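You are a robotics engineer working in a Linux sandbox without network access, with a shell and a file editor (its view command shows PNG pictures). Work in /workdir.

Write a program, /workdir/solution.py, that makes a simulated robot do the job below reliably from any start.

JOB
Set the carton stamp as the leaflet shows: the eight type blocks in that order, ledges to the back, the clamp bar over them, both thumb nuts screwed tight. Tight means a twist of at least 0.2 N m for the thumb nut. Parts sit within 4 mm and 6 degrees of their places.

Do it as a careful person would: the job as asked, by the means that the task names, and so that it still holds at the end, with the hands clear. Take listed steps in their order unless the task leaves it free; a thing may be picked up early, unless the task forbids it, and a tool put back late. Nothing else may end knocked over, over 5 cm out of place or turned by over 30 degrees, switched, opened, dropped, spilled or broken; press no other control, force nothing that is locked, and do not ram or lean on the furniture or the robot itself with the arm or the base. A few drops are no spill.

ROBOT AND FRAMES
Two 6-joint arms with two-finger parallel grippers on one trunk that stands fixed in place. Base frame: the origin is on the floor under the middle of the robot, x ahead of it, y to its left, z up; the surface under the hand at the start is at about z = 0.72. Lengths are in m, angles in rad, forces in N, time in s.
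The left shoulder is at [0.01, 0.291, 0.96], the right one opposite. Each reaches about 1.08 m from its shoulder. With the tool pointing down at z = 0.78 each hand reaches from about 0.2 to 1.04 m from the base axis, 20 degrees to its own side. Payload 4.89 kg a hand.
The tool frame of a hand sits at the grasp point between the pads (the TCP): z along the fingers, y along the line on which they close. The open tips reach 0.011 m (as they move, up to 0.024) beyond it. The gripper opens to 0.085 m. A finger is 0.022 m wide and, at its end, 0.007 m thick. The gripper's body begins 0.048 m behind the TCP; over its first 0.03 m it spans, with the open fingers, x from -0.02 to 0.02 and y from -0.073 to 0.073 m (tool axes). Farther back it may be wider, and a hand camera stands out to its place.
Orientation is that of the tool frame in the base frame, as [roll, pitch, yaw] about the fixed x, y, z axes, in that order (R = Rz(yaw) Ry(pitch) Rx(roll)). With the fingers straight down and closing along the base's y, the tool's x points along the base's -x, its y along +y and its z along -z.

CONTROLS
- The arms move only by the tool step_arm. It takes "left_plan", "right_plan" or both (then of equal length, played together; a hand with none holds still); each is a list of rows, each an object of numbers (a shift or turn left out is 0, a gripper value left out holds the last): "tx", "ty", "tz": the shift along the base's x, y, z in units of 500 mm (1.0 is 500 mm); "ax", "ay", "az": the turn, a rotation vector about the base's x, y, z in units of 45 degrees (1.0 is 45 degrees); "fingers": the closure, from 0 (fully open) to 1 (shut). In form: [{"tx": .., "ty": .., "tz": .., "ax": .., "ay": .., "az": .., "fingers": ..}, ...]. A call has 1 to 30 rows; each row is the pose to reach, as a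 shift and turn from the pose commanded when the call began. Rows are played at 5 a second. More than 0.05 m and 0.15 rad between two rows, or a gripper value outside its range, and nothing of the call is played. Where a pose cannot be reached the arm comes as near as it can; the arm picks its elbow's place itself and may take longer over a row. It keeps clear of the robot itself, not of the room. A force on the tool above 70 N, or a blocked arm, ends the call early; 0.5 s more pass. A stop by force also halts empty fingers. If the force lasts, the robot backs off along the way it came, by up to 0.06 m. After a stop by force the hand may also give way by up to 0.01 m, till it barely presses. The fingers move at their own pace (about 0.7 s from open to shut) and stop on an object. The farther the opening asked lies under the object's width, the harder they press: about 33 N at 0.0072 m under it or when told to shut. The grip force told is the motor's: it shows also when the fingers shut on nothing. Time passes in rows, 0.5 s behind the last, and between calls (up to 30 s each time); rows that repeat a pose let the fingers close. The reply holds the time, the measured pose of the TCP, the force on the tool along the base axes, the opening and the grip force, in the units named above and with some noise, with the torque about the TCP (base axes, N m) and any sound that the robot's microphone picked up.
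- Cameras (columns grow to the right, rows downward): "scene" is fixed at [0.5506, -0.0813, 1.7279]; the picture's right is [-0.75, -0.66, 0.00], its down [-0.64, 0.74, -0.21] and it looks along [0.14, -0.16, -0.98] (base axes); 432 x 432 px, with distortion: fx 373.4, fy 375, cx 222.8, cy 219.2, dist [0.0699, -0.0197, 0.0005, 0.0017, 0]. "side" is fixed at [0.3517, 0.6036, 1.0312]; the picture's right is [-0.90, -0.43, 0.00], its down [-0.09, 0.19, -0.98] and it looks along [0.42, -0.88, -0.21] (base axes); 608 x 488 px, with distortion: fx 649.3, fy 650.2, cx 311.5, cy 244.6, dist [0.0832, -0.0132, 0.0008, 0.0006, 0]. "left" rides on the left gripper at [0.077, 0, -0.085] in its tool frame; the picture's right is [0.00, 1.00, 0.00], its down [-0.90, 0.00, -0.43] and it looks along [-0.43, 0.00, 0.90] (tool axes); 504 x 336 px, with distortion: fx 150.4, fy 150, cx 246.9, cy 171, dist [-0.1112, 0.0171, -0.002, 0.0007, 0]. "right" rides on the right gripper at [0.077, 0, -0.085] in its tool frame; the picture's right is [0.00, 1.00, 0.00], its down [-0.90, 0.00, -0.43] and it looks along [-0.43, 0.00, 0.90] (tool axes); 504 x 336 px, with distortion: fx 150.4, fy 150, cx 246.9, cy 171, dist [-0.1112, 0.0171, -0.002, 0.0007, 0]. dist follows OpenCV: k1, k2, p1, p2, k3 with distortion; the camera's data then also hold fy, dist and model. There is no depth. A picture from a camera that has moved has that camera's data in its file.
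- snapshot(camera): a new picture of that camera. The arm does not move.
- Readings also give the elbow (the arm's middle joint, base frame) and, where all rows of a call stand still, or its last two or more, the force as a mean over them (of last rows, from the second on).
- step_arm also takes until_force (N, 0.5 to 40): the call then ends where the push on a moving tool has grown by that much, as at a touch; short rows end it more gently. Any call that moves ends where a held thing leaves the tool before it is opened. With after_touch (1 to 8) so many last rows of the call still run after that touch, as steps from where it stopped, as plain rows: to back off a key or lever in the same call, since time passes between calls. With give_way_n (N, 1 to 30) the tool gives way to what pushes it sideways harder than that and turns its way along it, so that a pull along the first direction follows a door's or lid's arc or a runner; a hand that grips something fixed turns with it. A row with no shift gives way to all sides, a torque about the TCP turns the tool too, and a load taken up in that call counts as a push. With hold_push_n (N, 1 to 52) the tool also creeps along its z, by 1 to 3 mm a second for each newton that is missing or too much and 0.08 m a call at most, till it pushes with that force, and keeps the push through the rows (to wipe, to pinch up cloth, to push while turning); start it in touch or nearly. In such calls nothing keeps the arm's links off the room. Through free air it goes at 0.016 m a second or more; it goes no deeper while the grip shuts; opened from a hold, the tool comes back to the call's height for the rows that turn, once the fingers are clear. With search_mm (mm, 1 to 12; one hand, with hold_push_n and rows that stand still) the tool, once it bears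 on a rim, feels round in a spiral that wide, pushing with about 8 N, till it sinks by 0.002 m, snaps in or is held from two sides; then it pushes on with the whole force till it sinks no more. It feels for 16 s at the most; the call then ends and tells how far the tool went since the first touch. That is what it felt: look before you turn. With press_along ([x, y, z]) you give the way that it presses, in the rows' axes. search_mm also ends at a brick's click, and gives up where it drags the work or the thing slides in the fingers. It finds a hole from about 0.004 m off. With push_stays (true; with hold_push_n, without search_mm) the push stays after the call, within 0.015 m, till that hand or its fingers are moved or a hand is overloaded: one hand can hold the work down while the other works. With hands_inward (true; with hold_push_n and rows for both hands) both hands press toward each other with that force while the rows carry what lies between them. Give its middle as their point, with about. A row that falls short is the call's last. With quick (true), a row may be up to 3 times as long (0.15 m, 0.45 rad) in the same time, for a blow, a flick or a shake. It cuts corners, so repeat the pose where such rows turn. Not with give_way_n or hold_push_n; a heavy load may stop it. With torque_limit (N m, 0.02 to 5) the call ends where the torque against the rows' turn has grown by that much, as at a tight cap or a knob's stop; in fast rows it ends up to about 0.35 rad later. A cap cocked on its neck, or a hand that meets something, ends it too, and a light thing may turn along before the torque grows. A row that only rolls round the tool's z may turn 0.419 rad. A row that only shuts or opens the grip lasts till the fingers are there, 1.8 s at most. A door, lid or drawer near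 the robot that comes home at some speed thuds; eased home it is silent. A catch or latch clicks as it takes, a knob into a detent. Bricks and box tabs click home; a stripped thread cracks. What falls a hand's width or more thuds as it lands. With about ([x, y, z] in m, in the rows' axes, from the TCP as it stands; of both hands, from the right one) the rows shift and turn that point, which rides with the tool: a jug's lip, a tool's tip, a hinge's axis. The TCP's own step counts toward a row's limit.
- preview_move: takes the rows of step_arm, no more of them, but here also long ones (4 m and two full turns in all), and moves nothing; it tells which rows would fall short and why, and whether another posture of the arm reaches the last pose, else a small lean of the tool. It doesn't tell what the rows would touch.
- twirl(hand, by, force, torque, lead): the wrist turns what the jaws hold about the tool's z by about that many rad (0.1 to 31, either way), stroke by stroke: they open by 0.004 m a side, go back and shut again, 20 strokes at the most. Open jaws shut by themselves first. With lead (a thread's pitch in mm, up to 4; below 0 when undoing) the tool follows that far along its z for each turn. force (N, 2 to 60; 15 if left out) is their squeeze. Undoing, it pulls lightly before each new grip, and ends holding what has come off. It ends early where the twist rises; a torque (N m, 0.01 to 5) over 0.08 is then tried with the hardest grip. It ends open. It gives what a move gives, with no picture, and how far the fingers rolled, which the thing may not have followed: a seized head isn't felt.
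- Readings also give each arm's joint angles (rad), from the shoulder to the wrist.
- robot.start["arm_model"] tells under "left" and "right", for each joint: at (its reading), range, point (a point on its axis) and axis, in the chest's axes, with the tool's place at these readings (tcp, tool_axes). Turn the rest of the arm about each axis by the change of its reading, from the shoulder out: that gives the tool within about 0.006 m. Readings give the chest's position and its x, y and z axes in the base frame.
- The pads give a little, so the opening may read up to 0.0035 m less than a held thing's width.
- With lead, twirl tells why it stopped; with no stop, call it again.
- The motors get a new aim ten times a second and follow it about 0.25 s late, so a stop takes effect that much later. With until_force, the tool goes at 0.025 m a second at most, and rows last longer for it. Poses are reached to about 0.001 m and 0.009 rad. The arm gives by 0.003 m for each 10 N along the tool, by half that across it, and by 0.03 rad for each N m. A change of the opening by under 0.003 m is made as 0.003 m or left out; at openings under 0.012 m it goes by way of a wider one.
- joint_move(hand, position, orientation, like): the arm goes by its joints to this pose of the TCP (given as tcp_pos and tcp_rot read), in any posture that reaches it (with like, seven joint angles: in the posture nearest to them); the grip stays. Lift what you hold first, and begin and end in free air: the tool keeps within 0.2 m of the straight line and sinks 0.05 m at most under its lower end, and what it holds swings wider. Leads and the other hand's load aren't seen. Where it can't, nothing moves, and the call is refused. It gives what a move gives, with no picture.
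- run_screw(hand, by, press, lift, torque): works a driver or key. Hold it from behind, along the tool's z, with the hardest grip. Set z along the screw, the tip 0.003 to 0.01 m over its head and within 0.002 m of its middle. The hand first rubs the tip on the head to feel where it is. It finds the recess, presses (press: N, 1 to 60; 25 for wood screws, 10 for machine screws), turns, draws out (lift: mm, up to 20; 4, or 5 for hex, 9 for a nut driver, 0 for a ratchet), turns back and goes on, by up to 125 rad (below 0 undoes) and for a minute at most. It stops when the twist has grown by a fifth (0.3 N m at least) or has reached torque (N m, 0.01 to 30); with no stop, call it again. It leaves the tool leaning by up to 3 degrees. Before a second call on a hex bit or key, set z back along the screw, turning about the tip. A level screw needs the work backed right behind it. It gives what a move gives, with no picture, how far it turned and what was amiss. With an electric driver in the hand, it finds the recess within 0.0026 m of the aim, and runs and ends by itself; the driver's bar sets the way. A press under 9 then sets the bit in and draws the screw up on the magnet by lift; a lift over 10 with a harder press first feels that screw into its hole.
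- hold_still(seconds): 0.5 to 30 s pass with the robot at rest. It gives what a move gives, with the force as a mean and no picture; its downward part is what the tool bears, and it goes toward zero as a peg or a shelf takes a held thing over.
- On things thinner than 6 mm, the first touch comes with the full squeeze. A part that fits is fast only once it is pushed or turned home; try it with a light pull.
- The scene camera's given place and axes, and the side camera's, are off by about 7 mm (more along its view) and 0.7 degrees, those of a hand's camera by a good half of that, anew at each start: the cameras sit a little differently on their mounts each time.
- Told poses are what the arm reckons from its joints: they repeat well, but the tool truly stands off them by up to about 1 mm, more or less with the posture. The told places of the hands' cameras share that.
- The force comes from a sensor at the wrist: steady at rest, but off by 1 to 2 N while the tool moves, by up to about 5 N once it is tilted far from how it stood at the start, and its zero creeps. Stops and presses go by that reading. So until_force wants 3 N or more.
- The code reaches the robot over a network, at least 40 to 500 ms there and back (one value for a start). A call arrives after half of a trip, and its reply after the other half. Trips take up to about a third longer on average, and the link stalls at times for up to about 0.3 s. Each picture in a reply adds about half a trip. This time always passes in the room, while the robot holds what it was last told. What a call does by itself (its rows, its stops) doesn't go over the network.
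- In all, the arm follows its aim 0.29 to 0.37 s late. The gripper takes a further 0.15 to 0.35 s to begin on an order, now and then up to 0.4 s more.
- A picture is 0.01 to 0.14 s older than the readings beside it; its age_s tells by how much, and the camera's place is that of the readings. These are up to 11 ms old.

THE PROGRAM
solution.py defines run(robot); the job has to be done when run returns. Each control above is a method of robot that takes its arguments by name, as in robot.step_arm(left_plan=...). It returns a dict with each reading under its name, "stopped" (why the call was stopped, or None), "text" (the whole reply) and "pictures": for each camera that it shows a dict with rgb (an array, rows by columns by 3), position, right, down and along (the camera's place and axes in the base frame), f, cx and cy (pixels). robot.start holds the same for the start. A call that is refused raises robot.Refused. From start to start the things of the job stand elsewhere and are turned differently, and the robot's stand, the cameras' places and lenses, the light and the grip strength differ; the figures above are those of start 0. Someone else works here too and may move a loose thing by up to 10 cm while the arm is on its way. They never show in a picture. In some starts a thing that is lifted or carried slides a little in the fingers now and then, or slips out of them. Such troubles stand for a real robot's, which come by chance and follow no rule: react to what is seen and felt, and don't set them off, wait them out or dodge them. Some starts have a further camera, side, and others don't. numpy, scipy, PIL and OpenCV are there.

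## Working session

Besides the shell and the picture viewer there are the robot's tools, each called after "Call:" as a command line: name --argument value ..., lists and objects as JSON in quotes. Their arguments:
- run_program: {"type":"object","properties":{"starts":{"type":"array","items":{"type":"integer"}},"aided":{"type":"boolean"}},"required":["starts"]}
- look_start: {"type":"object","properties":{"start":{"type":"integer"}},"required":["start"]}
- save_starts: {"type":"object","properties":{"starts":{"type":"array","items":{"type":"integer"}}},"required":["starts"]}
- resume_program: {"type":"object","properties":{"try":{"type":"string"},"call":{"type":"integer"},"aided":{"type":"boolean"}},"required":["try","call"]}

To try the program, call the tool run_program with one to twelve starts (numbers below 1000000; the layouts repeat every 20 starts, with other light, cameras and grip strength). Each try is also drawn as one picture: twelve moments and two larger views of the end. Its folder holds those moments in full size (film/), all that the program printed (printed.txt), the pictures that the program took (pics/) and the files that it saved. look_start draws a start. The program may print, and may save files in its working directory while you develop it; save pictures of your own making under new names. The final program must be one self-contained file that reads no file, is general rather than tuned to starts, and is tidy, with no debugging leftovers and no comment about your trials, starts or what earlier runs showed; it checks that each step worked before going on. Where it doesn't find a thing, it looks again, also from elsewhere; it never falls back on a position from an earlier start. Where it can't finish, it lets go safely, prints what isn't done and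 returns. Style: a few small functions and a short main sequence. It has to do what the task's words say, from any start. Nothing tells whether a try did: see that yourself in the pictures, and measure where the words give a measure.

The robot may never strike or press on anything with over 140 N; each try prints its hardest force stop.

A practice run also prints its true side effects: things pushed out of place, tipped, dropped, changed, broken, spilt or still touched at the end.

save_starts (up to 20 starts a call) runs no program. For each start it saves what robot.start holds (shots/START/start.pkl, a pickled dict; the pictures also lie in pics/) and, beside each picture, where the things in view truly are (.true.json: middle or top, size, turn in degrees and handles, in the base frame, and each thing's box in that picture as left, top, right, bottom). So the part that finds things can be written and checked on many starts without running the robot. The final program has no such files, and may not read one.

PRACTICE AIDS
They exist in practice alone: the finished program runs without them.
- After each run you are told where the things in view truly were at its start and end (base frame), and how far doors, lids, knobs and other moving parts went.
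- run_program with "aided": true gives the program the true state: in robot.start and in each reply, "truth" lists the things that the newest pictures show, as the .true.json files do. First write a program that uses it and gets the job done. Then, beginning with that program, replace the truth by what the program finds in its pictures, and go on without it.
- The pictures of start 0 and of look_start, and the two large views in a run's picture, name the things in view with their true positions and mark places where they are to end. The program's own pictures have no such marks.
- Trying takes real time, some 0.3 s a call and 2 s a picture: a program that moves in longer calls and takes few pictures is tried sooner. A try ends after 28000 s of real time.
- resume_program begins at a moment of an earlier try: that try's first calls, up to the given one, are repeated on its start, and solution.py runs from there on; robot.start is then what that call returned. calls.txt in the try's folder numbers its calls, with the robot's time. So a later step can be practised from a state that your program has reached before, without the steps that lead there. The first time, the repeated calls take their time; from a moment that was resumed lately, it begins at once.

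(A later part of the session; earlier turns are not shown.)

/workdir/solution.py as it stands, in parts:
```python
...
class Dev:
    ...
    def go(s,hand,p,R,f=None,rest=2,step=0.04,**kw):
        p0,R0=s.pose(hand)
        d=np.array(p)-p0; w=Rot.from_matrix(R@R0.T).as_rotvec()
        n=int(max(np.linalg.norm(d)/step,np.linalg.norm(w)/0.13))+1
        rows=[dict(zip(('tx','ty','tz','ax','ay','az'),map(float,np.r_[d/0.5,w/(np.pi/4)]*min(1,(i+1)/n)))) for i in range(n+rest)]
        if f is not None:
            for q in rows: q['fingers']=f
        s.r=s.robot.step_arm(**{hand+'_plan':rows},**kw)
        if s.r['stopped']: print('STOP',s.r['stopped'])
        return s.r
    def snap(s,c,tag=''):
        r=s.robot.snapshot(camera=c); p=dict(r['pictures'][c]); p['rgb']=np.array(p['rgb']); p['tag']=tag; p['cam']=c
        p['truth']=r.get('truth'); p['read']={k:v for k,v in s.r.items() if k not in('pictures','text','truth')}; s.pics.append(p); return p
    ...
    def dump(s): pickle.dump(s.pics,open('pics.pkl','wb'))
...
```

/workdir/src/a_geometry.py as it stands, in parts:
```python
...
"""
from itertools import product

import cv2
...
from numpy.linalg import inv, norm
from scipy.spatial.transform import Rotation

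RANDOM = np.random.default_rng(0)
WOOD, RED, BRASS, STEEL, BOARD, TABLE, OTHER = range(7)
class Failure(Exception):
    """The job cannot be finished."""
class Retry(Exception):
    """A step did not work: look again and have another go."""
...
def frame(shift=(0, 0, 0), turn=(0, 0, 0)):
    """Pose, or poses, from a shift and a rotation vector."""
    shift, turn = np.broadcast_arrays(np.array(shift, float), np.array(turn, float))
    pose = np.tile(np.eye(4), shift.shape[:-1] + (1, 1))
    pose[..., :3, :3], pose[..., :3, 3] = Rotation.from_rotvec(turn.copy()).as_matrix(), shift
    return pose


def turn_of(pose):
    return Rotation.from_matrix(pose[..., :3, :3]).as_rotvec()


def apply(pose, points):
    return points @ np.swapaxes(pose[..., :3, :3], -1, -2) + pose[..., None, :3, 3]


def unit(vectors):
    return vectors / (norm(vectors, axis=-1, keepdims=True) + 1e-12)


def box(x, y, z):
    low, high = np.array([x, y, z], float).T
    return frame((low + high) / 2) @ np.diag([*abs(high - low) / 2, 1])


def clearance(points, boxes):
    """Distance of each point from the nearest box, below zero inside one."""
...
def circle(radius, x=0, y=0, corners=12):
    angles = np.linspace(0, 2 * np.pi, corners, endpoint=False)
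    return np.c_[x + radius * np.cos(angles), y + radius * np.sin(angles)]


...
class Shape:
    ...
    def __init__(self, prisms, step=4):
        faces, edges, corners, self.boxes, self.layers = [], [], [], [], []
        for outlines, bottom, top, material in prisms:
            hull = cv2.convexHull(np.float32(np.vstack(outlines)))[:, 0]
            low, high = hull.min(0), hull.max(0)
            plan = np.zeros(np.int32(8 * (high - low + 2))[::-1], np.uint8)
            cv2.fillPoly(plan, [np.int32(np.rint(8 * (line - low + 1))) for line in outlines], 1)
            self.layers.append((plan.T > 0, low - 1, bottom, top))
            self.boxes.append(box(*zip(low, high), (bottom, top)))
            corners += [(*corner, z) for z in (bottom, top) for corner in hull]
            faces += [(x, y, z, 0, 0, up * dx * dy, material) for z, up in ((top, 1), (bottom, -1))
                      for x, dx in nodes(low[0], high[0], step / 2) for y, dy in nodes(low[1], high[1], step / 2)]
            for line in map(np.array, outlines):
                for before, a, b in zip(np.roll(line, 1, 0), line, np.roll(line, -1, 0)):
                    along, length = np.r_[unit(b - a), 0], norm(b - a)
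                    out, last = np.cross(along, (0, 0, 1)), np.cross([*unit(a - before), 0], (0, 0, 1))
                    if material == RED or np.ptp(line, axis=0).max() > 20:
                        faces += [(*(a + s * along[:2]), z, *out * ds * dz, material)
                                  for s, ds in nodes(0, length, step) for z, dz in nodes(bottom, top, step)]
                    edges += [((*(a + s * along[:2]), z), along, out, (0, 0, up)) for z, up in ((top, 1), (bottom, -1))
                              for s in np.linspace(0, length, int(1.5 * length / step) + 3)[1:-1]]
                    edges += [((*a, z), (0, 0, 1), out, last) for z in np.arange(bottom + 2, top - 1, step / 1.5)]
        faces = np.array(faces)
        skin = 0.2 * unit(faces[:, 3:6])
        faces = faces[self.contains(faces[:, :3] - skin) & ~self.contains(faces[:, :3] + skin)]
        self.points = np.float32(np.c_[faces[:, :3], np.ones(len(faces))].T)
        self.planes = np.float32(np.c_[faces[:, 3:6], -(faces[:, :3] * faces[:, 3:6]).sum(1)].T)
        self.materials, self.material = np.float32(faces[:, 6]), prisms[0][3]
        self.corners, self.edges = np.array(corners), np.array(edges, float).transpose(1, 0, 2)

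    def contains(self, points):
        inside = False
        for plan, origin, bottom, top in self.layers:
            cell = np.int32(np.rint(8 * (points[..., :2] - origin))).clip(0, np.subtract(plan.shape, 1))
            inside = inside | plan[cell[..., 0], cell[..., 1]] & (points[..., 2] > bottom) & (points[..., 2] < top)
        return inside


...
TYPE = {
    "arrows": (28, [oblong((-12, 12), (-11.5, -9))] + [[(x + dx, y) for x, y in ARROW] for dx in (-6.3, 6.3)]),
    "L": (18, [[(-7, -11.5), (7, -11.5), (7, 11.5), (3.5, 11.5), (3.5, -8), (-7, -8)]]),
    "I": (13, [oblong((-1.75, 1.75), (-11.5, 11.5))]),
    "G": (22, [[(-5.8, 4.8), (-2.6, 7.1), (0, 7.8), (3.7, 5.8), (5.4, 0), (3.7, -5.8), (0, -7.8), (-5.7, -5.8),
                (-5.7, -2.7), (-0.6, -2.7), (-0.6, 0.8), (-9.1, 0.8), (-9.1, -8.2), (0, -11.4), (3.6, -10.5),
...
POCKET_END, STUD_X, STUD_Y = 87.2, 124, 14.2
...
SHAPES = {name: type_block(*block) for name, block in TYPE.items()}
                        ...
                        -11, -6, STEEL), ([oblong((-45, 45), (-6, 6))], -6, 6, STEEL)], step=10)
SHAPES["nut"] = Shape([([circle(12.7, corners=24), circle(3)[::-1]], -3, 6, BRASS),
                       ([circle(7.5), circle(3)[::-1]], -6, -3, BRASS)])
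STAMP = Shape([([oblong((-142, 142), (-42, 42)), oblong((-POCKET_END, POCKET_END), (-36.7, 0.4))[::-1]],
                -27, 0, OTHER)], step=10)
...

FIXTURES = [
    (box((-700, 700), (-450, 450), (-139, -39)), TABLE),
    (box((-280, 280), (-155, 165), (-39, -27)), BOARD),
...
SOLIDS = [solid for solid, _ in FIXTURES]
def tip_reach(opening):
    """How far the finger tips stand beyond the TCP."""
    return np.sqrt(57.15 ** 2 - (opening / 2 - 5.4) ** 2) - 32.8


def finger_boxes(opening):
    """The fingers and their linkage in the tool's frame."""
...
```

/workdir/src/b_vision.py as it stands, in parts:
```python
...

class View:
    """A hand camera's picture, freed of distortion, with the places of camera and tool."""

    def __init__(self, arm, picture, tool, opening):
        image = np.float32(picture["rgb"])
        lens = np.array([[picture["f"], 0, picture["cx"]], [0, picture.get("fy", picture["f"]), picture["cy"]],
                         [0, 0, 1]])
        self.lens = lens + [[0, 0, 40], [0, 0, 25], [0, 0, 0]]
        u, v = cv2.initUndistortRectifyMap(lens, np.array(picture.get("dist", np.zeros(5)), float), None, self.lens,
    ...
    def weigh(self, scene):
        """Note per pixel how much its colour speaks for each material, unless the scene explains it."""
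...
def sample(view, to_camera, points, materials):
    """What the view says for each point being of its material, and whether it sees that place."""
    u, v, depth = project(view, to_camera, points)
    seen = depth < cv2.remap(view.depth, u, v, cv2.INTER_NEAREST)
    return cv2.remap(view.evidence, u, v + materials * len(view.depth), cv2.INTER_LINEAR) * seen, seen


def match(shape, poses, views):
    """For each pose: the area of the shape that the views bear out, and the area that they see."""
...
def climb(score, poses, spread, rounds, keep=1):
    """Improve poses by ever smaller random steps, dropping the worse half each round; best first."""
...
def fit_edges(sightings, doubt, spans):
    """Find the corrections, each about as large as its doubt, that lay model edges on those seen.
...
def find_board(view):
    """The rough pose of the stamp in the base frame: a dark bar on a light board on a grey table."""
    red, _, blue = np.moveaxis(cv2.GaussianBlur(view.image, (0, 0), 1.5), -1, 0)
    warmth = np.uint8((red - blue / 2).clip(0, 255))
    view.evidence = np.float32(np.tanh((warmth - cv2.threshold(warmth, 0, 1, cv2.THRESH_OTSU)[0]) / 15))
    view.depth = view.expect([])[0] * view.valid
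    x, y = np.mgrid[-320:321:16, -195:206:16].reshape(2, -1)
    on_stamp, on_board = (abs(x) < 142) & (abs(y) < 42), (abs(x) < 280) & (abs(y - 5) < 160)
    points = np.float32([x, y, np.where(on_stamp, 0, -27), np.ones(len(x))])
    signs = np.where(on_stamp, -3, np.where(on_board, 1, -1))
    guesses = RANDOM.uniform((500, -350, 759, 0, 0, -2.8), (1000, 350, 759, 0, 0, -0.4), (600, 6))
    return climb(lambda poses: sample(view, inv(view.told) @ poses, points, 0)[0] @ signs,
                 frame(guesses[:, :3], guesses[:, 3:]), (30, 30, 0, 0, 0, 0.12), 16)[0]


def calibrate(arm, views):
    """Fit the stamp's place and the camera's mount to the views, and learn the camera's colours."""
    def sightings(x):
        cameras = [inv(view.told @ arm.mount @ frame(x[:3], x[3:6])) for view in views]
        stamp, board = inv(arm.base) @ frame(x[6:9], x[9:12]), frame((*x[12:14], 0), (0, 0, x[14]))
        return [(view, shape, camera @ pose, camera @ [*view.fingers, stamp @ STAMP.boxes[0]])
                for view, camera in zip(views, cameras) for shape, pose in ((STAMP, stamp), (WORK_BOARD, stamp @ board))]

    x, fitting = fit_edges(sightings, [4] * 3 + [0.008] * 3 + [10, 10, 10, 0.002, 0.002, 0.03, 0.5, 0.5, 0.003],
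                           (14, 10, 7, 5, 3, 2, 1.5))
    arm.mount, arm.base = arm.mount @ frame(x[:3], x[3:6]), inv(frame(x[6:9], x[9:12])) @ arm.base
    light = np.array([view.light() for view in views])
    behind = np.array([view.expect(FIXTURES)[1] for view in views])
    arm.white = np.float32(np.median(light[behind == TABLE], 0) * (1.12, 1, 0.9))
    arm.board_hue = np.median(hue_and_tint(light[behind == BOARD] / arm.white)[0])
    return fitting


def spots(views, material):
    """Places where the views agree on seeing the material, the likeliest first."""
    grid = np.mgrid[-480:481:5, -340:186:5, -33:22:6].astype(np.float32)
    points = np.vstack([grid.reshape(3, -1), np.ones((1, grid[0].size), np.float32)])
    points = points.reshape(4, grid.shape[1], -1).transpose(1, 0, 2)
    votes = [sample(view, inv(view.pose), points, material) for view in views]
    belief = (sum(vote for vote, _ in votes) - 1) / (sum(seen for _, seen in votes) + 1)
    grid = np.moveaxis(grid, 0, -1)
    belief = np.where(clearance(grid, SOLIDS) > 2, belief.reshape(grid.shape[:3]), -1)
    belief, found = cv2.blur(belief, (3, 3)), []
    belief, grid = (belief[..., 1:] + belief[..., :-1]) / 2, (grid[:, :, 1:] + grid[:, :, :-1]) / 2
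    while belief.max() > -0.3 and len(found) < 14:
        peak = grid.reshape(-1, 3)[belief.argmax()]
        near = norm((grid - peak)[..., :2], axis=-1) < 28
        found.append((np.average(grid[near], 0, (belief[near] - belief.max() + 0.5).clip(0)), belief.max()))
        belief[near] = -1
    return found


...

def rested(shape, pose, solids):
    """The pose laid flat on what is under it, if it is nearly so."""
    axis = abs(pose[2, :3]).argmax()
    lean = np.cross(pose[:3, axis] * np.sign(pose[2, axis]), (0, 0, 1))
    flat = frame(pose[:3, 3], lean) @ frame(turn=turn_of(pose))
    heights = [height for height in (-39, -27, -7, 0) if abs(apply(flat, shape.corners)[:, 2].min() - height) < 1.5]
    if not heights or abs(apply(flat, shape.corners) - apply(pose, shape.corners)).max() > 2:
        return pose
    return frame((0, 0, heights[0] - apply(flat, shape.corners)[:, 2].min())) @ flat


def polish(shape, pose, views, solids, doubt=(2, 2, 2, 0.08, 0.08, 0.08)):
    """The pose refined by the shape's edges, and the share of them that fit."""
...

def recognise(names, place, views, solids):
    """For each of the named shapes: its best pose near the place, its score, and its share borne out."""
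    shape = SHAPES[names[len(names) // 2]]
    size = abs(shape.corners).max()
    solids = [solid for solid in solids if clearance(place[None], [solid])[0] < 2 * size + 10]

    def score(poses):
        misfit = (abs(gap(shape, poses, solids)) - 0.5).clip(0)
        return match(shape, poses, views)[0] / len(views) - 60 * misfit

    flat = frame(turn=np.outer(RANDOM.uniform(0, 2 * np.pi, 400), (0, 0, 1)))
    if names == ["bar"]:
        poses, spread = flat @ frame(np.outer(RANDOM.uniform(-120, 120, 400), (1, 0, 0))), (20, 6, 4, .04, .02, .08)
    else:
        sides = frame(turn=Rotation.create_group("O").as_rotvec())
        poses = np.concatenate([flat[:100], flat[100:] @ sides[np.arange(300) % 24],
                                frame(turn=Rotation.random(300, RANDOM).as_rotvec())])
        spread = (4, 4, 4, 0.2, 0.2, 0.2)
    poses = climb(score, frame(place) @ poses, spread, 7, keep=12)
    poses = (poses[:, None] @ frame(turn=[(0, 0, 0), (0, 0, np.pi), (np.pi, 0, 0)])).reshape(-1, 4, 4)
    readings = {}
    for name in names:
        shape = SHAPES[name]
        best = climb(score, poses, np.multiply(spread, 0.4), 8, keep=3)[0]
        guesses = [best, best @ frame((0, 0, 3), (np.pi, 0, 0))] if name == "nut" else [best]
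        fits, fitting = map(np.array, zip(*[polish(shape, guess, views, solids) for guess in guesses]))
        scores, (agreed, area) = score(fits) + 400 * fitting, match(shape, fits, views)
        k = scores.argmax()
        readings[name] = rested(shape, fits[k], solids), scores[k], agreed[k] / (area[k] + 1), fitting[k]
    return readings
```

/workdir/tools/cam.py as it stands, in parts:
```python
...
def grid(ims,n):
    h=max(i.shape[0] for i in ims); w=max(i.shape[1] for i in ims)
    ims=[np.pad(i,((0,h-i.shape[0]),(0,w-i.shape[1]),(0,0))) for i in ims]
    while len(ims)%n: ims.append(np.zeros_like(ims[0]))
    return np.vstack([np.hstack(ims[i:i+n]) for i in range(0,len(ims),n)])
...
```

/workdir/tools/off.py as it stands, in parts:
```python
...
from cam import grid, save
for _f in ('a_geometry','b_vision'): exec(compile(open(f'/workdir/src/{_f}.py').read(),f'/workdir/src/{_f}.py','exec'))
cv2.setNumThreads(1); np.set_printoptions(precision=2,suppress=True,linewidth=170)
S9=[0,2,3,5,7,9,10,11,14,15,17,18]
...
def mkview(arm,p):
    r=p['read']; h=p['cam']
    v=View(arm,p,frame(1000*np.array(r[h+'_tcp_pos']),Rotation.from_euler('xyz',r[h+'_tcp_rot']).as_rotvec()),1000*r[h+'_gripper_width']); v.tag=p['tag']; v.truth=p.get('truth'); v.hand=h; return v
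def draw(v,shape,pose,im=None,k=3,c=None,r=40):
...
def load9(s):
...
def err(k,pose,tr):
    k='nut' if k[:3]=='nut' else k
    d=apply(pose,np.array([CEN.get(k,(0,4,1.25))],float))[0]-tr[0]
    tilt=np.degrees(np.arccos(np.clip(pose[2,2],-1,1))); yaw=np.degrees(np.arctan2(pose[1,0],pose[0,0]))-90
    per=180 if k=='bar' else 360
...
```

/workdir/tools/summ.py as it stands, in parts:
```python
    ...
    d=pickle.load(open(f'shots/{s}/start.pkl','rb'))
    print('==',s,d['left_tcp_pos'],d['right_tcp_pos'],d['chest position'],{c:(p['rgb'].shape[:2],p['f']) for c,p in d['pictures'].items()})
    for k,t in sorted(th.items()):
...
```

```bash
cd /workdir && python - <<'EOF'
s=open('src/a_geometry.py').read()
s=s.replace('''            hull = cv2.convexHull(np.float32(np.vstack(outlines)))[:, 0]
            low, high = hull.min(0), hull.max(0)
''','''            low, high = np.vstack(outlines).min(0), np.vstack(outlines).max(0)
''').replace("for corner in hull]","for corner in np.vstack(outlines)]")
s=s.replace("circle(3)[::-1]], -3, 6, BRASS)","circle(3)[::-1]], -2.4, 6, BRASS)").replace("circle(3)[::-1]], -6, -3, BRASS)","circle(3)[::-1]], -6, -2.4, BRASS)")
s=s.replace("from itertools import product\n","from functools import lru_cache\nfrom itertools import product\n").replace("from scipy.spatial","from scipy.optimize import linear_sum_assignment\nfrom scipy.spatial")
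s=s.replace('''
FIXTURES = [''','''
# Where the parts belong; the blocks are packed against the pocket's left end.
WIDTHS = np.array([width for width, _ in TYPE.values()])
SLOTS = {name: frame((x - POCKET_END, -22.15, 6.5)) for name, x in zip(TYPE, WIDTHS.cumsum() - WIDTHS / 2)}
BAR_SEAT = frame((0, STUD_Y, 12))
NUT_SEATS = frame([(-STUD_X, STUD_Y, 12), (STUD_X, STUD_Y, 12)])

FIXTURES = [''')
s=s.replace('''def turn_of(''','''def up(height):
    return frame((0, 0, height))


def yaw(angles):
    return frame(turn=np.multiply.outer(angles, (0, 0, 1)))


def turn_of(''')
s=s.replace("(x, y, z, 0, 0, up * dx * dy, material) for z, up in","(x, y, z, 0, 0, way * dx * dy, material) for z, way in").replace("(0, 0, up)) for z, up in","(0, 0, way)) for z, way in")
open('src/a_geometry.py','w').write(s)
s=open('src/b_vision.py').read()
s=s.replace("best @ frame((0, 0, 3), (np.pi, 0, 0))","best @ frame((0, 0, 3.6), (np.pi, 0, 0))")
s=s.replace("flat = frame(turn=np.outer(RANDOM.uniform(0, 2 * np.pi, 400), (0, 0, 1)))","flat = yaw(RANDOM.uniform(0, 2 * np.pi, 400))")
s=s.replace("def recognise(names, place, views, solids):","def recognise(names, guess, views, solids):").replace("its best pose near the place, its score, and its share borne out.","its best pose near the guess, a score, and whether it is credible.")
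s=s.replace("clearance(place[None], [solid])[0]","clearance(guess[None, :3, 3], [solid])[0]")
s=s.replace("poses = climb(score, frame(place) @ poses, spread, 7, keep=12)","poses = climb(score, np.array([guess, *(frame(guess[:3, 3]) @ poses)]), spread, 7, keep=12)")
s=s.replace("guesses = [best, best @","ways = [best, best @").replace("polish(shape, guess, views, solids) for guess in guesses","polish(shape, way, views, solids) for way in ways")
s=s.replace("rested(shape, fits[k], solids), scores[k], agreed[k] / (area[k] + 1), fitting[k]","Reading(rested(shape, fits[k]), scores[k], agreed[k] / (area[k] + 1), fitting[k])")
s=s.replace("def rested(shape, pose, solids):","def rested(shape, pose):").replace("return frame((0, 0, heights[0] - apply(flat, shape.corners)[:, 2].min())) @ flat","return up(heights[0] - apply(flat, shape.corners)[:, 2].min()) @ flat")
s=s.replace('''class View:''','''Reading = namedtuple("Reading", "pose score colour edges")


class View:''')
s=s.replace("        found.append((np.average(grid[near], 0, (belief[near] - belief.max() + 0.5).clip(0)), belief.max()))","        found.append(np.average(grid[near], 0, (belief[near] - belief.max() + 0.5).clip(0)))").replace("belief.max() > -0.3 and len(found) < 14","belief.max() > -0.1 and len(found) < 20")
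s+='''

def follow_stamp(view, solids):
    """Correct the arm's idea of where the stamp is, which lies a little loose."""
    def sightings(x):
        camera = inv(view.pose)
        return [(view, STAMP, camera @ frame((*x[:2], 0), (0, 0, x[2])), camera @ [*(view.arm.base @ view.fingers), *solids])]

    x, _ = fit_edges(sightings, (1, 1, 0.005), (4, 2, 1.2))
    view.arm.base = inv(frame((*x[:2], 0), (0, 0, x[2]))) @ view.arm.base


def track(shape, pose, view, solids, doubt):
    """The pose of a part in one view, given about how far it may be off along and about its axes."""
    def score(poses):
        moved = inv(pose) @ poses
        return match(shape, poses, [view])[0] - 8 * norm(np.c_[moved[:, :3, 3], turn_of(moved)] / doubt, axis=1)

    ways = pose, climb(score, np.repeat([pose], 40, 0), 1.5 * doubt, 10, keep=3)[0]
    fit, fitting = max((polish(shape, way, [view], solids, doubt) for way in ways),
                       key=lambda fit: score(fit[0][None])[0] + 400 * fit[1])
    agreed, area = match(shape, fit[None], [view])
    return Reading(fit, agreed[0], agreed[0] / (area[0] + 1), fitting)
'''
open('src/b_vision.py','w').write(s)
s=open('src/a_geometry.py').read().replace("from functools","from collections import namedtuple\nfrom functools"); open('src/a_geometry.py','w').write(s)
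EOF
cat > src/c_motion.py <<'EOF'


# ---------------------------------------------------------------- moving

DOWN = yaw(-np.pi / 2) @ frame(turn=(np.pi, 0, 0))  # fingers down, the camera on the robot's side
FROM_CAMERA = frame((-77, 0, 85))  # the TCP as seen from the hand's camera, in tool axes
TRAVEL_HEIGHT, FULL_STRETCH, FULL_ROLL = 75, 808, 2.85


class Arm:
    def __init__(self, robot, name):
        self.robot, self.name, self.reading = robot, name, robot.start
        self.shoulder = 1000 * np.add(robot.start["chest position"], robot.start["arm_model"][name]["point"][0])
        self.side = np.sign(self.shoulder[1])
        self.base = yaw(np.pi / 2) @ up(-759)  # the robot's base; until the stamp is found, right under the origin
        self.mount = np.eye(4)  # how the camera truly sits, from where it is said to

    def read(self, what):
        return np.array(self.reading[f"{self.name}_{what}"], float)

    @property
    def told(self):
        return frame(1000 * self.read("tcp_pos"), Rotation.from_euler("xyz", self.read("tcp_rot")).as_rotvec())

    @property
    def pose(self):
        return self.base @ self.told

    @property
    def opening(self):
        return 1000 * float(self.read("gripper_width"))

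    @property
    def holding(self):
        return self.opening > 4 and self.read("grasp_force") > 5

    def posture(self, poses):
        """For tool poses: how far the arm is stretched, how far its wrist is rolled, where its wrist joints are."""
        x, y, z, tcp = np.moveaxis((inv(self.base) @ poses)[..., :3, :], -1, 0)
        wrist = tcp - 242 * z - self.shoulder
        heading = np.arctan2(wrist[..., 1], wrist[..., 0])
        heading = heading + self.side * np.arcsin(134 / norm(wrist[..., :2], axis=-1).clip(135))
        across = np.stack([-np.sin(heading), np.cos(heading), 0 * heading], -1)
        link = unit(np.cross(z, across))
        joints = np.stack([wrist, wrist - 100 * link, wrist - 100 * link + 134 * self.side * across], -2)
        return (norm(joints[..., 2, :], axis=-1), np.arctan2((y * link).sum(-1), -(x * link).sum(-1)),
                apply(self.base, joints + self.shoulder))

    def call(self, control, **arguments):
        """Use one of the robot's controls; tells why it stopped early, if it did."""
        try:
            self.reading = getattr(self.robot, control)(**arguments)
        except self.robot.Refused as refusal:
            raise Retry(f"a move was refused: {refusal}")
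        if "left the tool" in (self.reading["stopped"] or ""):
            raise Retry("the part slipped out of the fingers")
        return self.reading["stopped"]

    def play(self, poses, opening=None, **guard):
        """Go through the poses, one row each."""
        for first in range(0, len(poses), 30):
            start, ends = self.told, inv(self.base) @ poses[first:first + 30]
            steps = np.c_[(ends[:, :3, 3] - start[:3, 3]) / 500, turn_of(ends @ inv(start)) / (np.pi / 4)]
            fingers = {} if opening is None else {"fingers": float(1 - opening / 85)}
            rows = [dict(zip(("tx", "ty", "tz", "ax", "ay", "az"), step), **fingers) for step in steps.tolist()]
            stopped = self.call("step_arm", **{f"{self.name}_plan": rows}, **guard)
            if stopped:
                return stopped

    def line(self, start, end, pace):
        """Rows along a straight line, with the wrist rolling the way that it can."""
        share = np.linspace(0, 1, 801)[:, None]
        lean = unit(np.cross(start[:3, 2], end[:3, 2])) * np.arccos(np.clip(start[:3, 2] @ end[:3, 2], -1, 1))
        poses = frame(start[:3, 3] + share * (end - start)[:3, 3], share * lean) @ frame(turn=turn_of(start))
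        poses = poses @ yaw(np.linspace(*self.posture(np.array([start, end]))[1], 801) - self.posture(poses)[1])
        steps = inv(poses[:-1]) @ poses[1:]
        rows = np.maximum(norm(steps[:, :3, 3], axis=1) / pace, norm(turn_of(steps), axis=1) / 0.13).cumsum()
        return [*poses[np.searchsorted(rows, np.linspace(0, rows[-1], int(rows[-1]) + 2)[1:-1])], end]

    def travel(self, end, opening=None):
        """Go up, over everything on the table, and down to the pose."""
        corners = [self.pose, lifted(self.pose), lifted(end), end]
        rows = [row for a, b in zip(corners, corners[1:]) if not np.allclose(a, b) for row in self.line(a, b, 35) + [b]]
        stopped = self.play(rows + [end], opening)
        if stopped:
            raise Retry(stopped)

    def shift(self, offset, pace=10, **guard):
        return self.play(self.line(self.pose, frame(offset) @ self.pose, pace), **guard)

    def feel(self, offset, pace=1.5):
        """Move slowly by the offset, or until something is touched."""
        return self.shift(offset, pace, until_force=5)

    def settle(self, pose):
        """Go exactly to a nearby pose. The arm ignores tiny corrections, so it comes in from a little away."""
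        for _ in range(3):
            miss = inv(pose) @ self.pose
            if norm(miss[:3, 3] * (1, 1, 0.1)) < 0.2 and norm(turn_of(miss)) < 0.002:
                return
            self.play([up(3) @ pose @ frame(turn=(0.03, 0, 0)), pose, pose])

    def grip(self, opening):
        self.play([self.pose] * 2, opening)

    def look(self):
        return View(self, self.robot.snapshot(camera=self.name)["pictures"][self.name], self.told, self.opening)

    def park(self):
        rest = self.base @ frame((450, self.shoulder[1], 1000), (0, np.pi, 0))
        if norm((rest - self.pose)[:3, 3]) > 20:
            self.travel(rest)


def lifted(poses):
    poses = poses.copy()
    poses[..., 2, 3] = poses[..., 2, 3].clip(TRAVEL_HEIGHT)
    return poses


# ---------------------------------------------------------------- planning

Plan = namedtuple("Plan", "cost arm take grip width opening goal")


@lru_cache(None)
def hand_points(width, opening):
    """Points on the hand, both open and shut on that width, in the tool's frame."""
    bulk = finger_boxes(opening)[:2] + [box((-42, 42), (-42, 42), (-200, -85)), box((45, 105), (-22, 22), (-120, -75))]
    lattices = [(solid, (4, 7, 2)) for solid in bulk] + [(solid, (5, 2, 3)) for solid in finger_boxes(opening)[2:]]
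    lattices += [(solid, (5, 2, 2)) for solid in finger_boxes(width)[2::2]]
    return np.vstack([apply(solid, np.array(list(product(*[np.linspace(-1, 1, n) for n in counts]))))
                      for solid, counts in lattices])


def awkwardness(arm, poses, solids, width=85, opening=85):
    """How awkward each tool pose is: infinite if out of reach or in touch with a solid."""
    stretch, roll, joints = arm.posture(poses)
    high_stretch, high_roll, _ = arm.posture(lifted(poses))
    stretch, lean = np.maximum(stretch, high_stretch), np.arccos(-poses[..., 2, 2].clip(-1, 1))
    able = (stretch < FULL_STRETCH) & (stretch > 250) & (np.maximum(abs(roll), abs(high_roll)) < FULL_ROLL) & (lean < 1.1)
    room = np.c_[clearance(np.float32(apply(poses[able], hand_points(width, opening))), np.float32(solids)),
                 clearance(joints[able], solids) - 60]
    cost = np.full(able.shape, np.inf)
    cost[able] = np.where(room.min(1) > 0.9, 0.1 * np.exp(-room.clip(0) / 3).sum(1) + 1 / room.min(1).clip(0.9), np.inf)
    return cost + lean ** 2 + stretch / 400 + (stretch - 780).clip(0) / 30


@lru_cache(None)
def grips(name, axis):
    """The width along one of a part's axes, tool poses on the part that close along it, and how poorly each holds."""
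    shape = SHAPES[name]
    span = shape.corners[:, 2] if axis == 2 else apply(shape.boxes[name == "bar"], np.outer((-1, 1), (1, 1, 1)))[:, axis]
    width = np.ptp(span)
    closing = frame(np.eye(3)[axis] * (span.min() + width / 2), np.cross((0, 1, 0), np.eye(3)[axis]) * np.pi / 2)
    poses = np.array([closing @ frame(turn=(0, angle, 0)) @ flip for flip in yaw([0, np.pi])
                      for angle in np.radians(range(0, 360, 15))])
    poses = poses[:, None] @ frame([(x, 0, z - tip_reach(width)) for x in range(-8, 9, 2) for z in range(-8, 7, 2)])
    pad = np.array([(x, 0, tip_reach(width) - z) for x in range(-12, 13, 2) for z in range(-1, 30, 2)])
    beyond, under = (np.array([shape.contains(apply(poses, pad + (0, side * (width / 2 + offset), 1.5 * (offset > 0))))
                               for side in (-1, 1)]) for offset in (1.5, -1.2))
    area = 4 * under[..., (abs(pad[:, 0]) < 11) & (pad[:, 2] < tip_reach(width))].sum(-1).min(0)
    good = ~beyond.any((0, -1)) & (area > 0.2 * area.max())
    return width, poses[good], 0.7 * area.max() / area[good]


def setting_grips(name):
    """The same for the grips from straight above with which a part is put in its place."""
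    if name in TYPE:
        width, middle = 28, frame((max(0, 13 - TYPE[name][0] / 2), 0, -2.5)) @ yaw([0, np.pi])
    else:
        width, middle = (12, frame([(10, 0, -3.5)])) if name == "bar" else (25.4, frame([(0, 0, -3.5)]))
    return width, middle @ frame((0, 0, tip_reach(width)), (np.pi, 0, 0)), np.zeros(len(middle))


def likenesses(name, pose):
    """The poses in which the part looks just the same."""
    if name == "nut":
        return pose @ yaw(np.arctan2(pose[2, 1], pose[2, 0]) + np.radians(range(0, 360, 15)))
    return pose @ yaw([0, np.pi] if name == "bar" else [0])


def plan_move(arm, name, pose, holds, goals, goal_costs, solids):
    """The easiest way for this arm to take the part by one of the holds and bring it to one of the goals."""
    width, tools, grip_costs = holds
    skews = np.radians(range(-24, 25, 4) if name == "bar" else [0])
    tips = up(tip_reach(width) - 3)
    takes = likenesses(name, pose)[:, None, None] @ tools[:, None] @ tips @ frame(turn=np.outer(skews, (1, 0, 0))) @ inv(tips)
    for opening, tightness in (width + 13, 0), (width + 7, 2):
        take_costs = awkwardness(arm, takes, solids, width, opening) + grip_costs[:, None] + 5 * abs(skews)
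        able = np.nonzero(np.isfinite(take_costs))
        if not len(able[0]):
            continue
        used, index = np.unique(able[1], return_inverse=True)
        puts = goals[:, None] @ tools[used]
        rolling = abs(arm.posture(puts)[1][:, index] - arm.posture(takes[able])[1])
        costs = (awkwardness(arm, puts, solids, width, width + 9) + goal_costs[:, None])[:, index] + take_costs[able]
        costs += tightness + 0.15 * rolling + np.where((name == "bar") & (rolling > 2.2), np.inf, 0)
        goal, take = np.unravel_index(costs.argmin(), costs.shape)
        if np.isfinite(costs.min()):
            return Plan(costs.min(), arm, takes[able][take], tools[able[1][take]], width, opening, goals[goal])


def resting_poses(name, spot):
    """Ways to lay a part down on the spot, and a cost for each that grows with the turning still needed."""
    quarter = np.pi / 2
    sides = {(0, 0, 0): 0}
    if name != "bar":
        sides.update({(0, quarter, 0): 10, (0, -quarter, 0): 10, (quarter, 0, 0): 10, (0, np.pi, 0): 20})
    headings = yaw([0, np.pi] if name == "bar" else np.radians(range(0, 360, 45)))
    poses = [frame(spot) @ up(-apply(side, SHAPES[name].corners)[:, 2].min()) @ headings @ side
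             for side in frame(turn=list(sides))]
    return np.concatenate(poses), np.repeat(list(sides.values()), len(headings))
EOF
cat > src/d_job.py <<'EOF'


# ---------------------------------------------------------------- the job

KINDS = ((list(TYPE), len(TYPE)), (["bar"], 1), (["nut"], 2))

# Views as (the camera's x, y, z, the hand's turn and its tilt in degrees); those of the stamp for the right hand.
BOARD_VIEWS = [(30, 700, 290, 0, 0), (0, 600, 380, 0, 10), (-200, 650, 350, 0, 10), (180, 650, 350, 0, 10)]
STAMP_VIEWS = [(0, -60, 240, 0, 0), (50, -50, 135, 0, 0), (0, -100, 135, 0, 25), (100, -10, 135, 80, 0),
               (140, -40, 135, 80, 25), (-30, 0, 135, -100, 0), (60, 0, 160, -100, -20)]
CLOSE_VIEWS = [(-110, -10, 140, 0, 0), (0, -100, 135, 0, 15), (110, -10, 140, 0, 0), (0, 70, 155, 0, -15)]


def viewpoint(x, y, z, turn, tilt):
    return frame((x, y, z), (0, 0, np.radians(turn))) @ frame(turn=(np.radians(tilt), 0, 0)) @ DOWN @ FROM_CAMERA


def credible(reading):
    return reading.colour > 0.2 and reading.colour + reading.edges > 0.85


class Part:
    """A part that was seen, with a reading for each name that it might have."""

    def __init__(self, readings):
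        self.readings, self.seat = readings, None
        self.name = max(readings, key=lambda name: readings[name].score)

    @property
    def pose(self):
        return self.readings[self.name].pose

    def sits_in(self, seat, raised=0):
        """Whether it is in that seat, or at most so far above it."""
        miss = self.pose[:3, 3] - seat[:3, 3]
        turn = min(norm(turn_of(inv(seat) @ likenesses(self.name, self.pose)), axis=1))
        return norm(miss[:2]) < 3 and -2.5 < miss[2] < 2.5 + raised and turn < (0.25 if self.name == "nut" else 0.07)


class Job:
    def __init__(self, robot):
        self.arms, self.parts, self.surveys = [Arm(robot, "left"), Arm(robot, "right")], [], 0

    def scene(self, without=None):
        """The fixtures and the known parts as (box, material)."""
        return FIXTURES + [(part.pose @ solid, material) for part in self.parts if part is not without
                           for solid, material in zip(SHAPES[part.name].boxes, [SHAPES[part.name].material] * 2 + [RED])]

    def solids(self, without=None):
        return [solid for solid, _ in self.scene(without)]

    def use(self, arm):
        """Get the other arm out of this one's way."""
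        self.arms[arm is self.arms[0]].park()
        return arm

    def arm_for(self, place):
        """The arm nearer to the place; in doubt the one that is already out."""
        def effort(arm):
            stretch = arm.posture(frame(place) @ DOWN)[0]
            return stretch + 3 * max(stretch - 740, 0) + 120 * (arm.pose[2, 3] > 220)

        return self.use(min(self.arms, key=effort))

    def look_from(self, arm, poses):
        views = []
        for pose in poses:
            arm.travel(pose, 85)
            views.append(arm.look())
        return views

    # ------------------------------------------------------------ finding things

    def find_stamp(self):
        """Find the stamp roughly, then exactly with each hand's camera."""
        unknown, scout = self.arms[0].base, self.arms[0]
        for view in BOARD_VIEWS:
            self.use(scout).base = unknown
            stamp = find_board(self.look_from(scout, [viewpoint(*view)])[0])
            if stamp is not None and all(self.measure_stamp(arm, stamp) for arm in self.arms):
                return
        raise Failure("the stamp was not found")

    def measure_stamp(self, arm, stamp):
        self.use(arm).base, arm.mount, poses = inv(stamp), np.eye(4), []
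        for x, y, z, turn, tilt in STAMP_VIEWS:
            nearer = frame(np.outer(range(20), (-5 * arm.side, -10, 0))) @ viewpoint(-arm.side * x, y, z, -arm.side * turn, tilt)
            poses += list(nearer[np.isfinite(awkwardness(arm, nearer, SOLIDS))][:1])
        views = self.look_from(arm, poses)
        return len(views) > 3 and (calibrate(arm, views) > 0.65 or calibrate(arm, views) > 0.5)

    def survey(self):
        """Look over the table for all loose parts, each time from other places."""
        wide, views = self.surveys % 2, []
        self.surveys += 1
        for arm in sorted(self.arms, key=lambda arm: arm.pose[2, 3]):
            poses = []
            for row, y in enumerate(range(90 + 40 * wide, -280, -95)):
                for x in range(55 - 45 * wide, 380, 120)[::(-1) ** row]:
                    turns = np.array([viewpoint(-arm.side * x, y, 150, arm.side * turn, 0) for turn in (30 * wide, 60, 100)])
                    poses += list(turns[np.isfinite(awkwardness(arm, turns, SOLIDS))][:1])
            views += self.look_from(self.use(arm), poses)
        self.parts = [part for part in self.parts if part.seat is not None]
        self.discover(views)

    def discover(self, views):
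        """Add the parts that the views show and that are still missing."""
        for view in views:
            view.weigh(self.scene())
        for names, count in KINDS:
            def known():
                return [part for part in self.parts if part.name in names]

            for spot in spots(views, SHAPES[names[0]].material) if len(known()) < count else []:
                if len(known()) == count or clearance(spot[None], self.solids()[len(SOLIDS):])[0] < 3:
                    continue
                near = [view for view in views if sample(view, inv(view.pose), np.float32([[*spot, 1]]).T, 0)[1].all()]
                near.sort(key=lambda view: norm(view.pose[:3, 3] - spot))
                if len(near) > 1:
                    part = Part(recognise(names, frame(spot), near[:6], self.solids()))
                    apart = clearance(part.pose[None, :3, 3], self.solids())[0] > -3.5
                    self.parts += [part] * bool(apart and credible(part.readings[part.name]))
        self.name_blocks()

    def name_blocks(self):
        """Give the blocks the different names that fit them best."""
        blocks = [part for part in self.parts if part.name in TYPE]
        scores = np.reshape([part.readings[name].score for part in blocks for name in TYPE], (-1, len(TYPE)))
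        for block, name in zip(*linear_sum_assignment(-scores)):
            blocks[block].name = list(TYPE)[name]

    def look_around(self, place):
        arm = self.arm_for(place)
        rounds = frame((*place[:2], 0)) @ yaw(np.radians(range(0, 360, 30)))[:, None] @ [viewpoint(*v) for v in CLOSE_VIEWS]
        able = np.isfinite(awkwardness(arm, rounds, [up(10) @ solid for solid in self.solids()]))
        rolls = arm.posture(rounds)[1]
        best = (3 * able.sum(1) - abs(rolls - arm.posture(arm.pose)[1]).mean(1) - np.ptp(rolls, axis=1)).argmax()
        return self.look_from(arm, rounds[best][able[best]])

    def inspect(self, part):
        """Look closely at where the part should be; if it is gone, at what else lies about there."""
        views = self.look_around(part.pose[:3, 3])
        self.parts.remove(part)
        for view in views:
            view.weigh(self.scene())
        if len(views) > 1:
            seen = Part(recognise(list(part.readings), part.pose, views, self.solids()))
            if credible(seen.readings[seen.name]):
                self.parts.append(seen)
                self.name_blocks()
                return seen
            self.discover(views)
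        raise Retry("it is not where it was")

    def find(self, name, seat):
        """The loose part of that name that is nearest to the seat, freshly measured."""
        def candidates():
            return [part for part in self.parts if part.name == name and part.seat is None]

        if not candidates():
            self.survey()
        if not candidates():
            raise Retry("it is not to be seen")
        part = self.inspect(min(candidates(), key=lambda part: norm((part.pose - seat)[:3, 3])))
        if part.name != name:
            raise Retry("that was another block")
        if part.pose[2, 2] > 0.7 and part.readings[name].score < max(r.score for r in part.readings.values()) - 10:
            self.survey()
            raise Retry("the block shows another sign")
        return part

    # ------------------------------------------------------------ moving things

    def entry(self, part, seat):
        """Where the part is lowered in: a block a little to the right of the row so far."""
        if part.name not in TYPE:
            return seat
        half = TYPE[part.name][0] / 2
        left = max([seat[0, 3] - half] + [block.pose[0, 3] + TYPE[block.name][0] / 2 for block in self.parts
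                                          if block.name in TYPE and block.seat is not None and block.seat[0, 3] < seat[0, 3]])
        return frame((min(left + half + 3, (left + POCKET_END) / 2), *seat[1:3, 3]))

    def easiest(self, part, holds, goals, costs):
        plans = [plan_move(arm, part.name, part.pose, hold, goals, costs, self.solids(part))
                 for arm in self.arms for hold in holds]
        return min(filter(None, plans), key=lambda plan: plan.cost + 0.4 * (plan.arm.pose[2, 3] > 220), default=None)

    def plan_setting(self, part, seat):
        """A plan that brings the part right to its seat, if it stands ready for that."""
        if part.pose[2, 2] > (0.7 if part.name == "bar" else 0.99):
            goals = likenesses(part.name, self.entry(part, seat))
            return self.easiest(part, [setting_grips(part.name)], goals, np.zeros(len(goals)))

    def plan_resting(self, part):
        """A plan that lays the part down in a free place, as upright as one grip allows."""
        if part.name == "bar":
            places, axes = [(x, y, -27) for x in range(-40, 121, 20) for y in (-85, -105, -125, 85)], (1,)
        else:
            places = [(x, *row) for x in range(-240, 241, 30) for row in ((-108, -27), (-220, -39))]
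            axes = (1, 2) if part.name == "nut" else (0, 1, 2)
        outline, others = SHAPES[part.name].edges[0], self.solids(part)[2:]
        room = {place: clearance(outline + place + (0, 0, 12), others).min() for place in places}
        for place in sorted(places, key=lambda place: 0.1 * abs(place[0]) - min(room[place], 60))[:3]:
            holds = [grips(part.name, axis) for axis in axes]
            plan = room[place] > 5 and self.easiest(part, holds, *resting_poses(part.name, place))
            if plan:
                return plan

    def pick(self, part, plan):
        """Take the part, after a last look at it; tells from where it was taken."""
        arm, shape = self.use(plan.arm), SHAPES[part.name]
        arm.travel(plan.take @ up(-35), plan.opening)
        view = arm.look()
        view.weigh(self.scene(part))
        level = np.sqrt(1.01 - part.pose[2, :3] ** 2)
        seen = track(shape, part.pose, view, self.solids(part), np.r_[level, 0.005, 0.005, 0.005])
        moved = (seen.pose - part.pose)[:3, 3] * (1, 1, 0)
        if seen.colour < 0.05 or norm(moved) > 4:
            raise Retry("it has moved")
        take = frame(moved) @ plan.take
        arm.play([take @ up(-28)])
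        if arm.feel((take - arm.pose)[:3, 3], 3) and norm((take - arm.pose)[:3, 3]) > 2:
            raise Retry("the fingers met something on the way")
        arm.grip(0)
        if abs(arm.opening - plan.width) > 5:
            arm.grip(plan.opening)
            arm.shift(-30 * take[:3, 2])
            raise Retry("the grip missed")
        return take

    def hover(self, part, plan, height):
        """Hold the part over its goal and see how it sits in the hand; gives the tool's pose for the goal."""
        arm, shape = plan.arm, SHAPES[part.name]
        arm.travel(up(height) @ plan.goal @ plan.grip)
        view = arm.look()
        follow_stamp(view, self.solids(part) + list(arm.pose @ inv(plan.grip) @ shape.boxes))
        view.weigh(self.scene(part))
        closing = abs(plan.grip[:3, 1])
        seen = track(shape, arm.pose @ inv(plan.grip), view, [], np.r_[2 - 1.6 * closing, 0.005 + 0.06 * closing])
        if not arm.holding or abs(arm.opening - plan.width) > 2.5:
            raise Retry("it is not properly in the hand")
        return plan.goal @ inv(seen.pose) @ arm.pose

    def lay_down(self, arm, tool):
        """Lower what is held until it rests, let go and draw back."""
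        arm.play(arm.line(arm.pose, up(9) @ tool, 10))
        arm.feel((0, 0, -13), 1)
        arm.grip(min(arm.opening + 10, 85))
        arm.shift(-30 * tool[:3, 2])

    def insert(self, arm, part, tool, seat):
        """Lower the part into its seat, trying a little aside wherever it lands on an edge."""
        name = part.name
        if not np.isfinite(awkwardness(arm, up(3) @ tool[None], self.solids(part), round(arm.opening), round(arm.opening))):
            raise Retry("it has slid too far in the fingers")
        height, home = {"bar": (25, 4), "nut": (15, 8.5)}.get(name, (32, 3.5))
        for x, y, turn in NUDGES.get(name, NUDGES["block"]):
            arm.settle(frame((x, y, height)) @ tool @ yaw(turn))
            arm.feel((0, 0, -height - 3))
            height = arm.pose[2, 3] - tool[2, 3]
            if height < home:
                break
            height += 4
            arm.shift((0, 0, 4))
        else:
            raise Retry("it would not go in")
        if name in TYPE:
            arm.shift((0, 0, 1.2))
            arm.shift((seat[0, 3] - self.entry(part, seat)[0, 3] - x - 0.5, 0, 0), 2.5)
        arm.grip(arm.opening + 9)
        arm.shift((0, 0, 30))

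    def move(self, part, plan, seat=None):
        """Carry out a plan, into the seat if one is given. If that fails, the part is put back."""
        arm, take = plan.arm, self.pick(part, plan)
        expected = plan.goal
        try:
            tool = self.hover(part, plan, 36 if part.name in TYPE else 28)
            if seat is None:
                self.lay_down(arm, tool)
            else:
                self.insert(arm, part, tool, seat)
                expected = seat
        except Retry:
            expected = part.pose if arm.holding else frame((*arm.pose[:2, 3], -15))
            if arm.holding:
                arm.travel(up(30) @ take)
                self.lay_down(arm, take)
            raise
        finally:
            part.readings = {name: reading._replace(pose=expected) for name, reading in part.readings.items()}

    def install(self, name, seat):
        """Look, move the part on, and look again, until it is seen in its seat."""
        for _ in range(16):
            try:
                part = self.find(name, seat)
                if part.sits_in(seat, raised=6.5 * (name == "nut")):
                    part.seat = seat
                    return part
                plan = self.plan_setting(part, seat)
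                if plan:
                    self.move(part, plan, seat)
                    continue
                loose = [other for other in self.parts if other.seat is None]
                for other in sorted(loose, key=lambda other: norm((other.pose - part.pose)[:3, 3]))[:3]:
                    plan = self.plan_resting(other)
                    if plan:
                        self.move(other, plan)
                        break
            except Retry as trouble:
                print(f"{name}: {trouble}; looking again")
        raise Failure(f"the part '{name}' could not be put in its place")

    # ------------------------------------------------------------ the nuts

    def reach_nut(self, seat, height, roll):
        """Put the open fingers round a nut that is so high above its seat, with the wrist rolled that far."""
        arm = self.use(min(self.arms, key=lambda arm: arm.posture(seat @ DOWN)[0]))
        tool = up(height) @ seat @ setting_grips("nut")[1][0]
        tool = tool @ yaw(roll - arm.posture(tool)[1])
        arm.travel(up(20) @ tool, 38)
        arm.settle(up(20) @ tool)
        arm.feel((0, 0, -20), 3)
        return arm, tool

    def run_down(self, nut):
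        """Turn a nut down its thread (1 mm a turn) in long strokes until it meets the bar."""
        height = max(nut.pose[2, 3] - nut.seat[2, 3], 0)
        arm, tool = self.reach_nut(nut.seat, height, -2.7)
        angles = np.linspace(0, 5.4, 15)
        for turned in np.arange(12) * 5.4:
            stroke = [up(-min((turned + angle) / (2 * np.pi), height)) @ tool @ yaw(angle) for angle in angles]
            arm.grip(0)
            stopped = arm.play(stroke[1:], torque_limit=0.13)
            arm.grip(38)
            if stopped:
                return
            arm.play([stroke[-1] @ yaw(-angle) for angle in angles[1:]])

    def tighten(self, seat):
        arm, _ = self.reach_nut(seat, 0, -1.5)
        for torque in (0.28, 0.28, 0.25, 0.22):
            stopped = arm.call("twirl", hand=arm.name, by=4, force=60, torque=torque, lead=1)
            if "torque asked" in (stopped or ""):
                return
        raise Failure("a thumb nut does not get tight")

    def withdraw(self):
        for arm in self.arms:
            if arm.holding:
                arm.feel((0, 0, -40 - arm.pose[2, 3]), 3)
                arm.grip(min(arm.opening + 10, 85))
            arm.park()


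NUDGES = {
    "block": [(0, 0, 0), (0, 0.6, 0), (0, -0.6, 0), (0.9, 0, 0), (-0.9, 0, 0), (0, 1.2, 0), (0, -1.2, 0)]
             + [(x, y, 0) for x in (1.2, -1.2) for y in (0.6, -0.6)],
    "bar": [(0, 0, 0)] + [(x, y, t) for t in (0, 0.004, -0.004) for x, y in ((0, 0), *circle(0.7, corners=6))][1:],
    "nut": [(0, 0, 0)] + [(x, y, 0) for r in (1.2, 2.4) for x, y in circle(r, corners=6)],
}


def run(robot):
    job = Job(robot)
    try:
        job.find_stamp()
        for name, slot in SLOTS.items():
            job.install(name, slot)
        job.install("bar", BAR_SEAT)
        for seat in NUT_SEATS:
            job.run_down(job.install("nut", seat))
        for seat in NUT_SEATS[::-1]:
            job.tighten(seat)
        print("The stamp is set.")
    except (Failure, Retry) as failure:
        print(f"Not finished: {failure}")
    job.withdraw()
EOF
cat > src/z_dev.py <<'EOF'


# ================= DEV ONLY
import pickle as _pk, time as _tm, traceback as _tb
_LOG = []; _PICS = []; _EV = []; _ST = {}
np.set_printoptions(precision=2, suppress=True, linewidth=200)
def _p(T): return '[%.1f %.1f %.1f|t%.1f y%.1f]' % (*T[:3, 3], np.degrees(np.arccos(np.clip(T[2, 2], -1, 1))), np.degrees(np.arctan2(T[1, 0], T[0, 0])))
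def _d(A, B): M = inv(A) @ B; return '(%.1f %.1f %.1f|%.1f %.1f %.1f)' % (*M[:3, 3], *np.degrees(turn_of(M)))
def _log(*a): _LOG.append('c%d p%d t%.0f ' % (_ST.get('n', 0), len(_PICS), _ST.get('t', 0)) + ' '.join(map(str, a)))
class _Robot:
    def __init__(s, r): s.r = r; s.start = r.start; s.Refused = r.Refused
    def __getattr__(s, k):
        def f(**kw):
            o = getattr(s.r, k)(**kw); _ST['n'] = _ST.get('n', 0) + 1; _ST['t'] = o.get('t', _ST.get('t', 0))
            if k == 'snapshot': _ST['truth'] = o.get('truth')
            if o.get('stopped') and 'as much as was asked' not in o['stopped']: _log('STOP', k, o['stopped'][:110])
            if k == 'twirl': _log('twirl', kw['torque'], o.get('fingers rolled'), o.get('strokes'))
            for l in o.get('text', '').split('\n'):
                if any(w in l.lower() for w in ('sound', 'heard', 'thud', 'crack', 'short')): _log('TEXT', l[:160])
            return o
        return f
def _wrap(owner, name, after):
    f = owner[name] if isinstance(owner, dict) else getattr(owner, name)
    def g(*a, **k):
        t = _tm.time(); o = f(*a, **k); _ST['T' + name] = _ST.get('T' + name, 0) + _tm.time() - t; after(o, *a, **k); return o
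    owner.__setitem__(name, g) if isinstance(owner, dict) else setattr(owner, name, g)
def _view(o, v, arm, picture, tool, opening):
    p = dict(picture); p['rgb'] = cv2.imencode('.png', np.array(p['rgb']))[1]; v.id = len(_PICS); _PICS.append(dict(hand=arm.name, picture=p, tool=tool, opening=opening, truth=_ST.get('truth')))
def _weigh(o, v, scene): v.scene = scene
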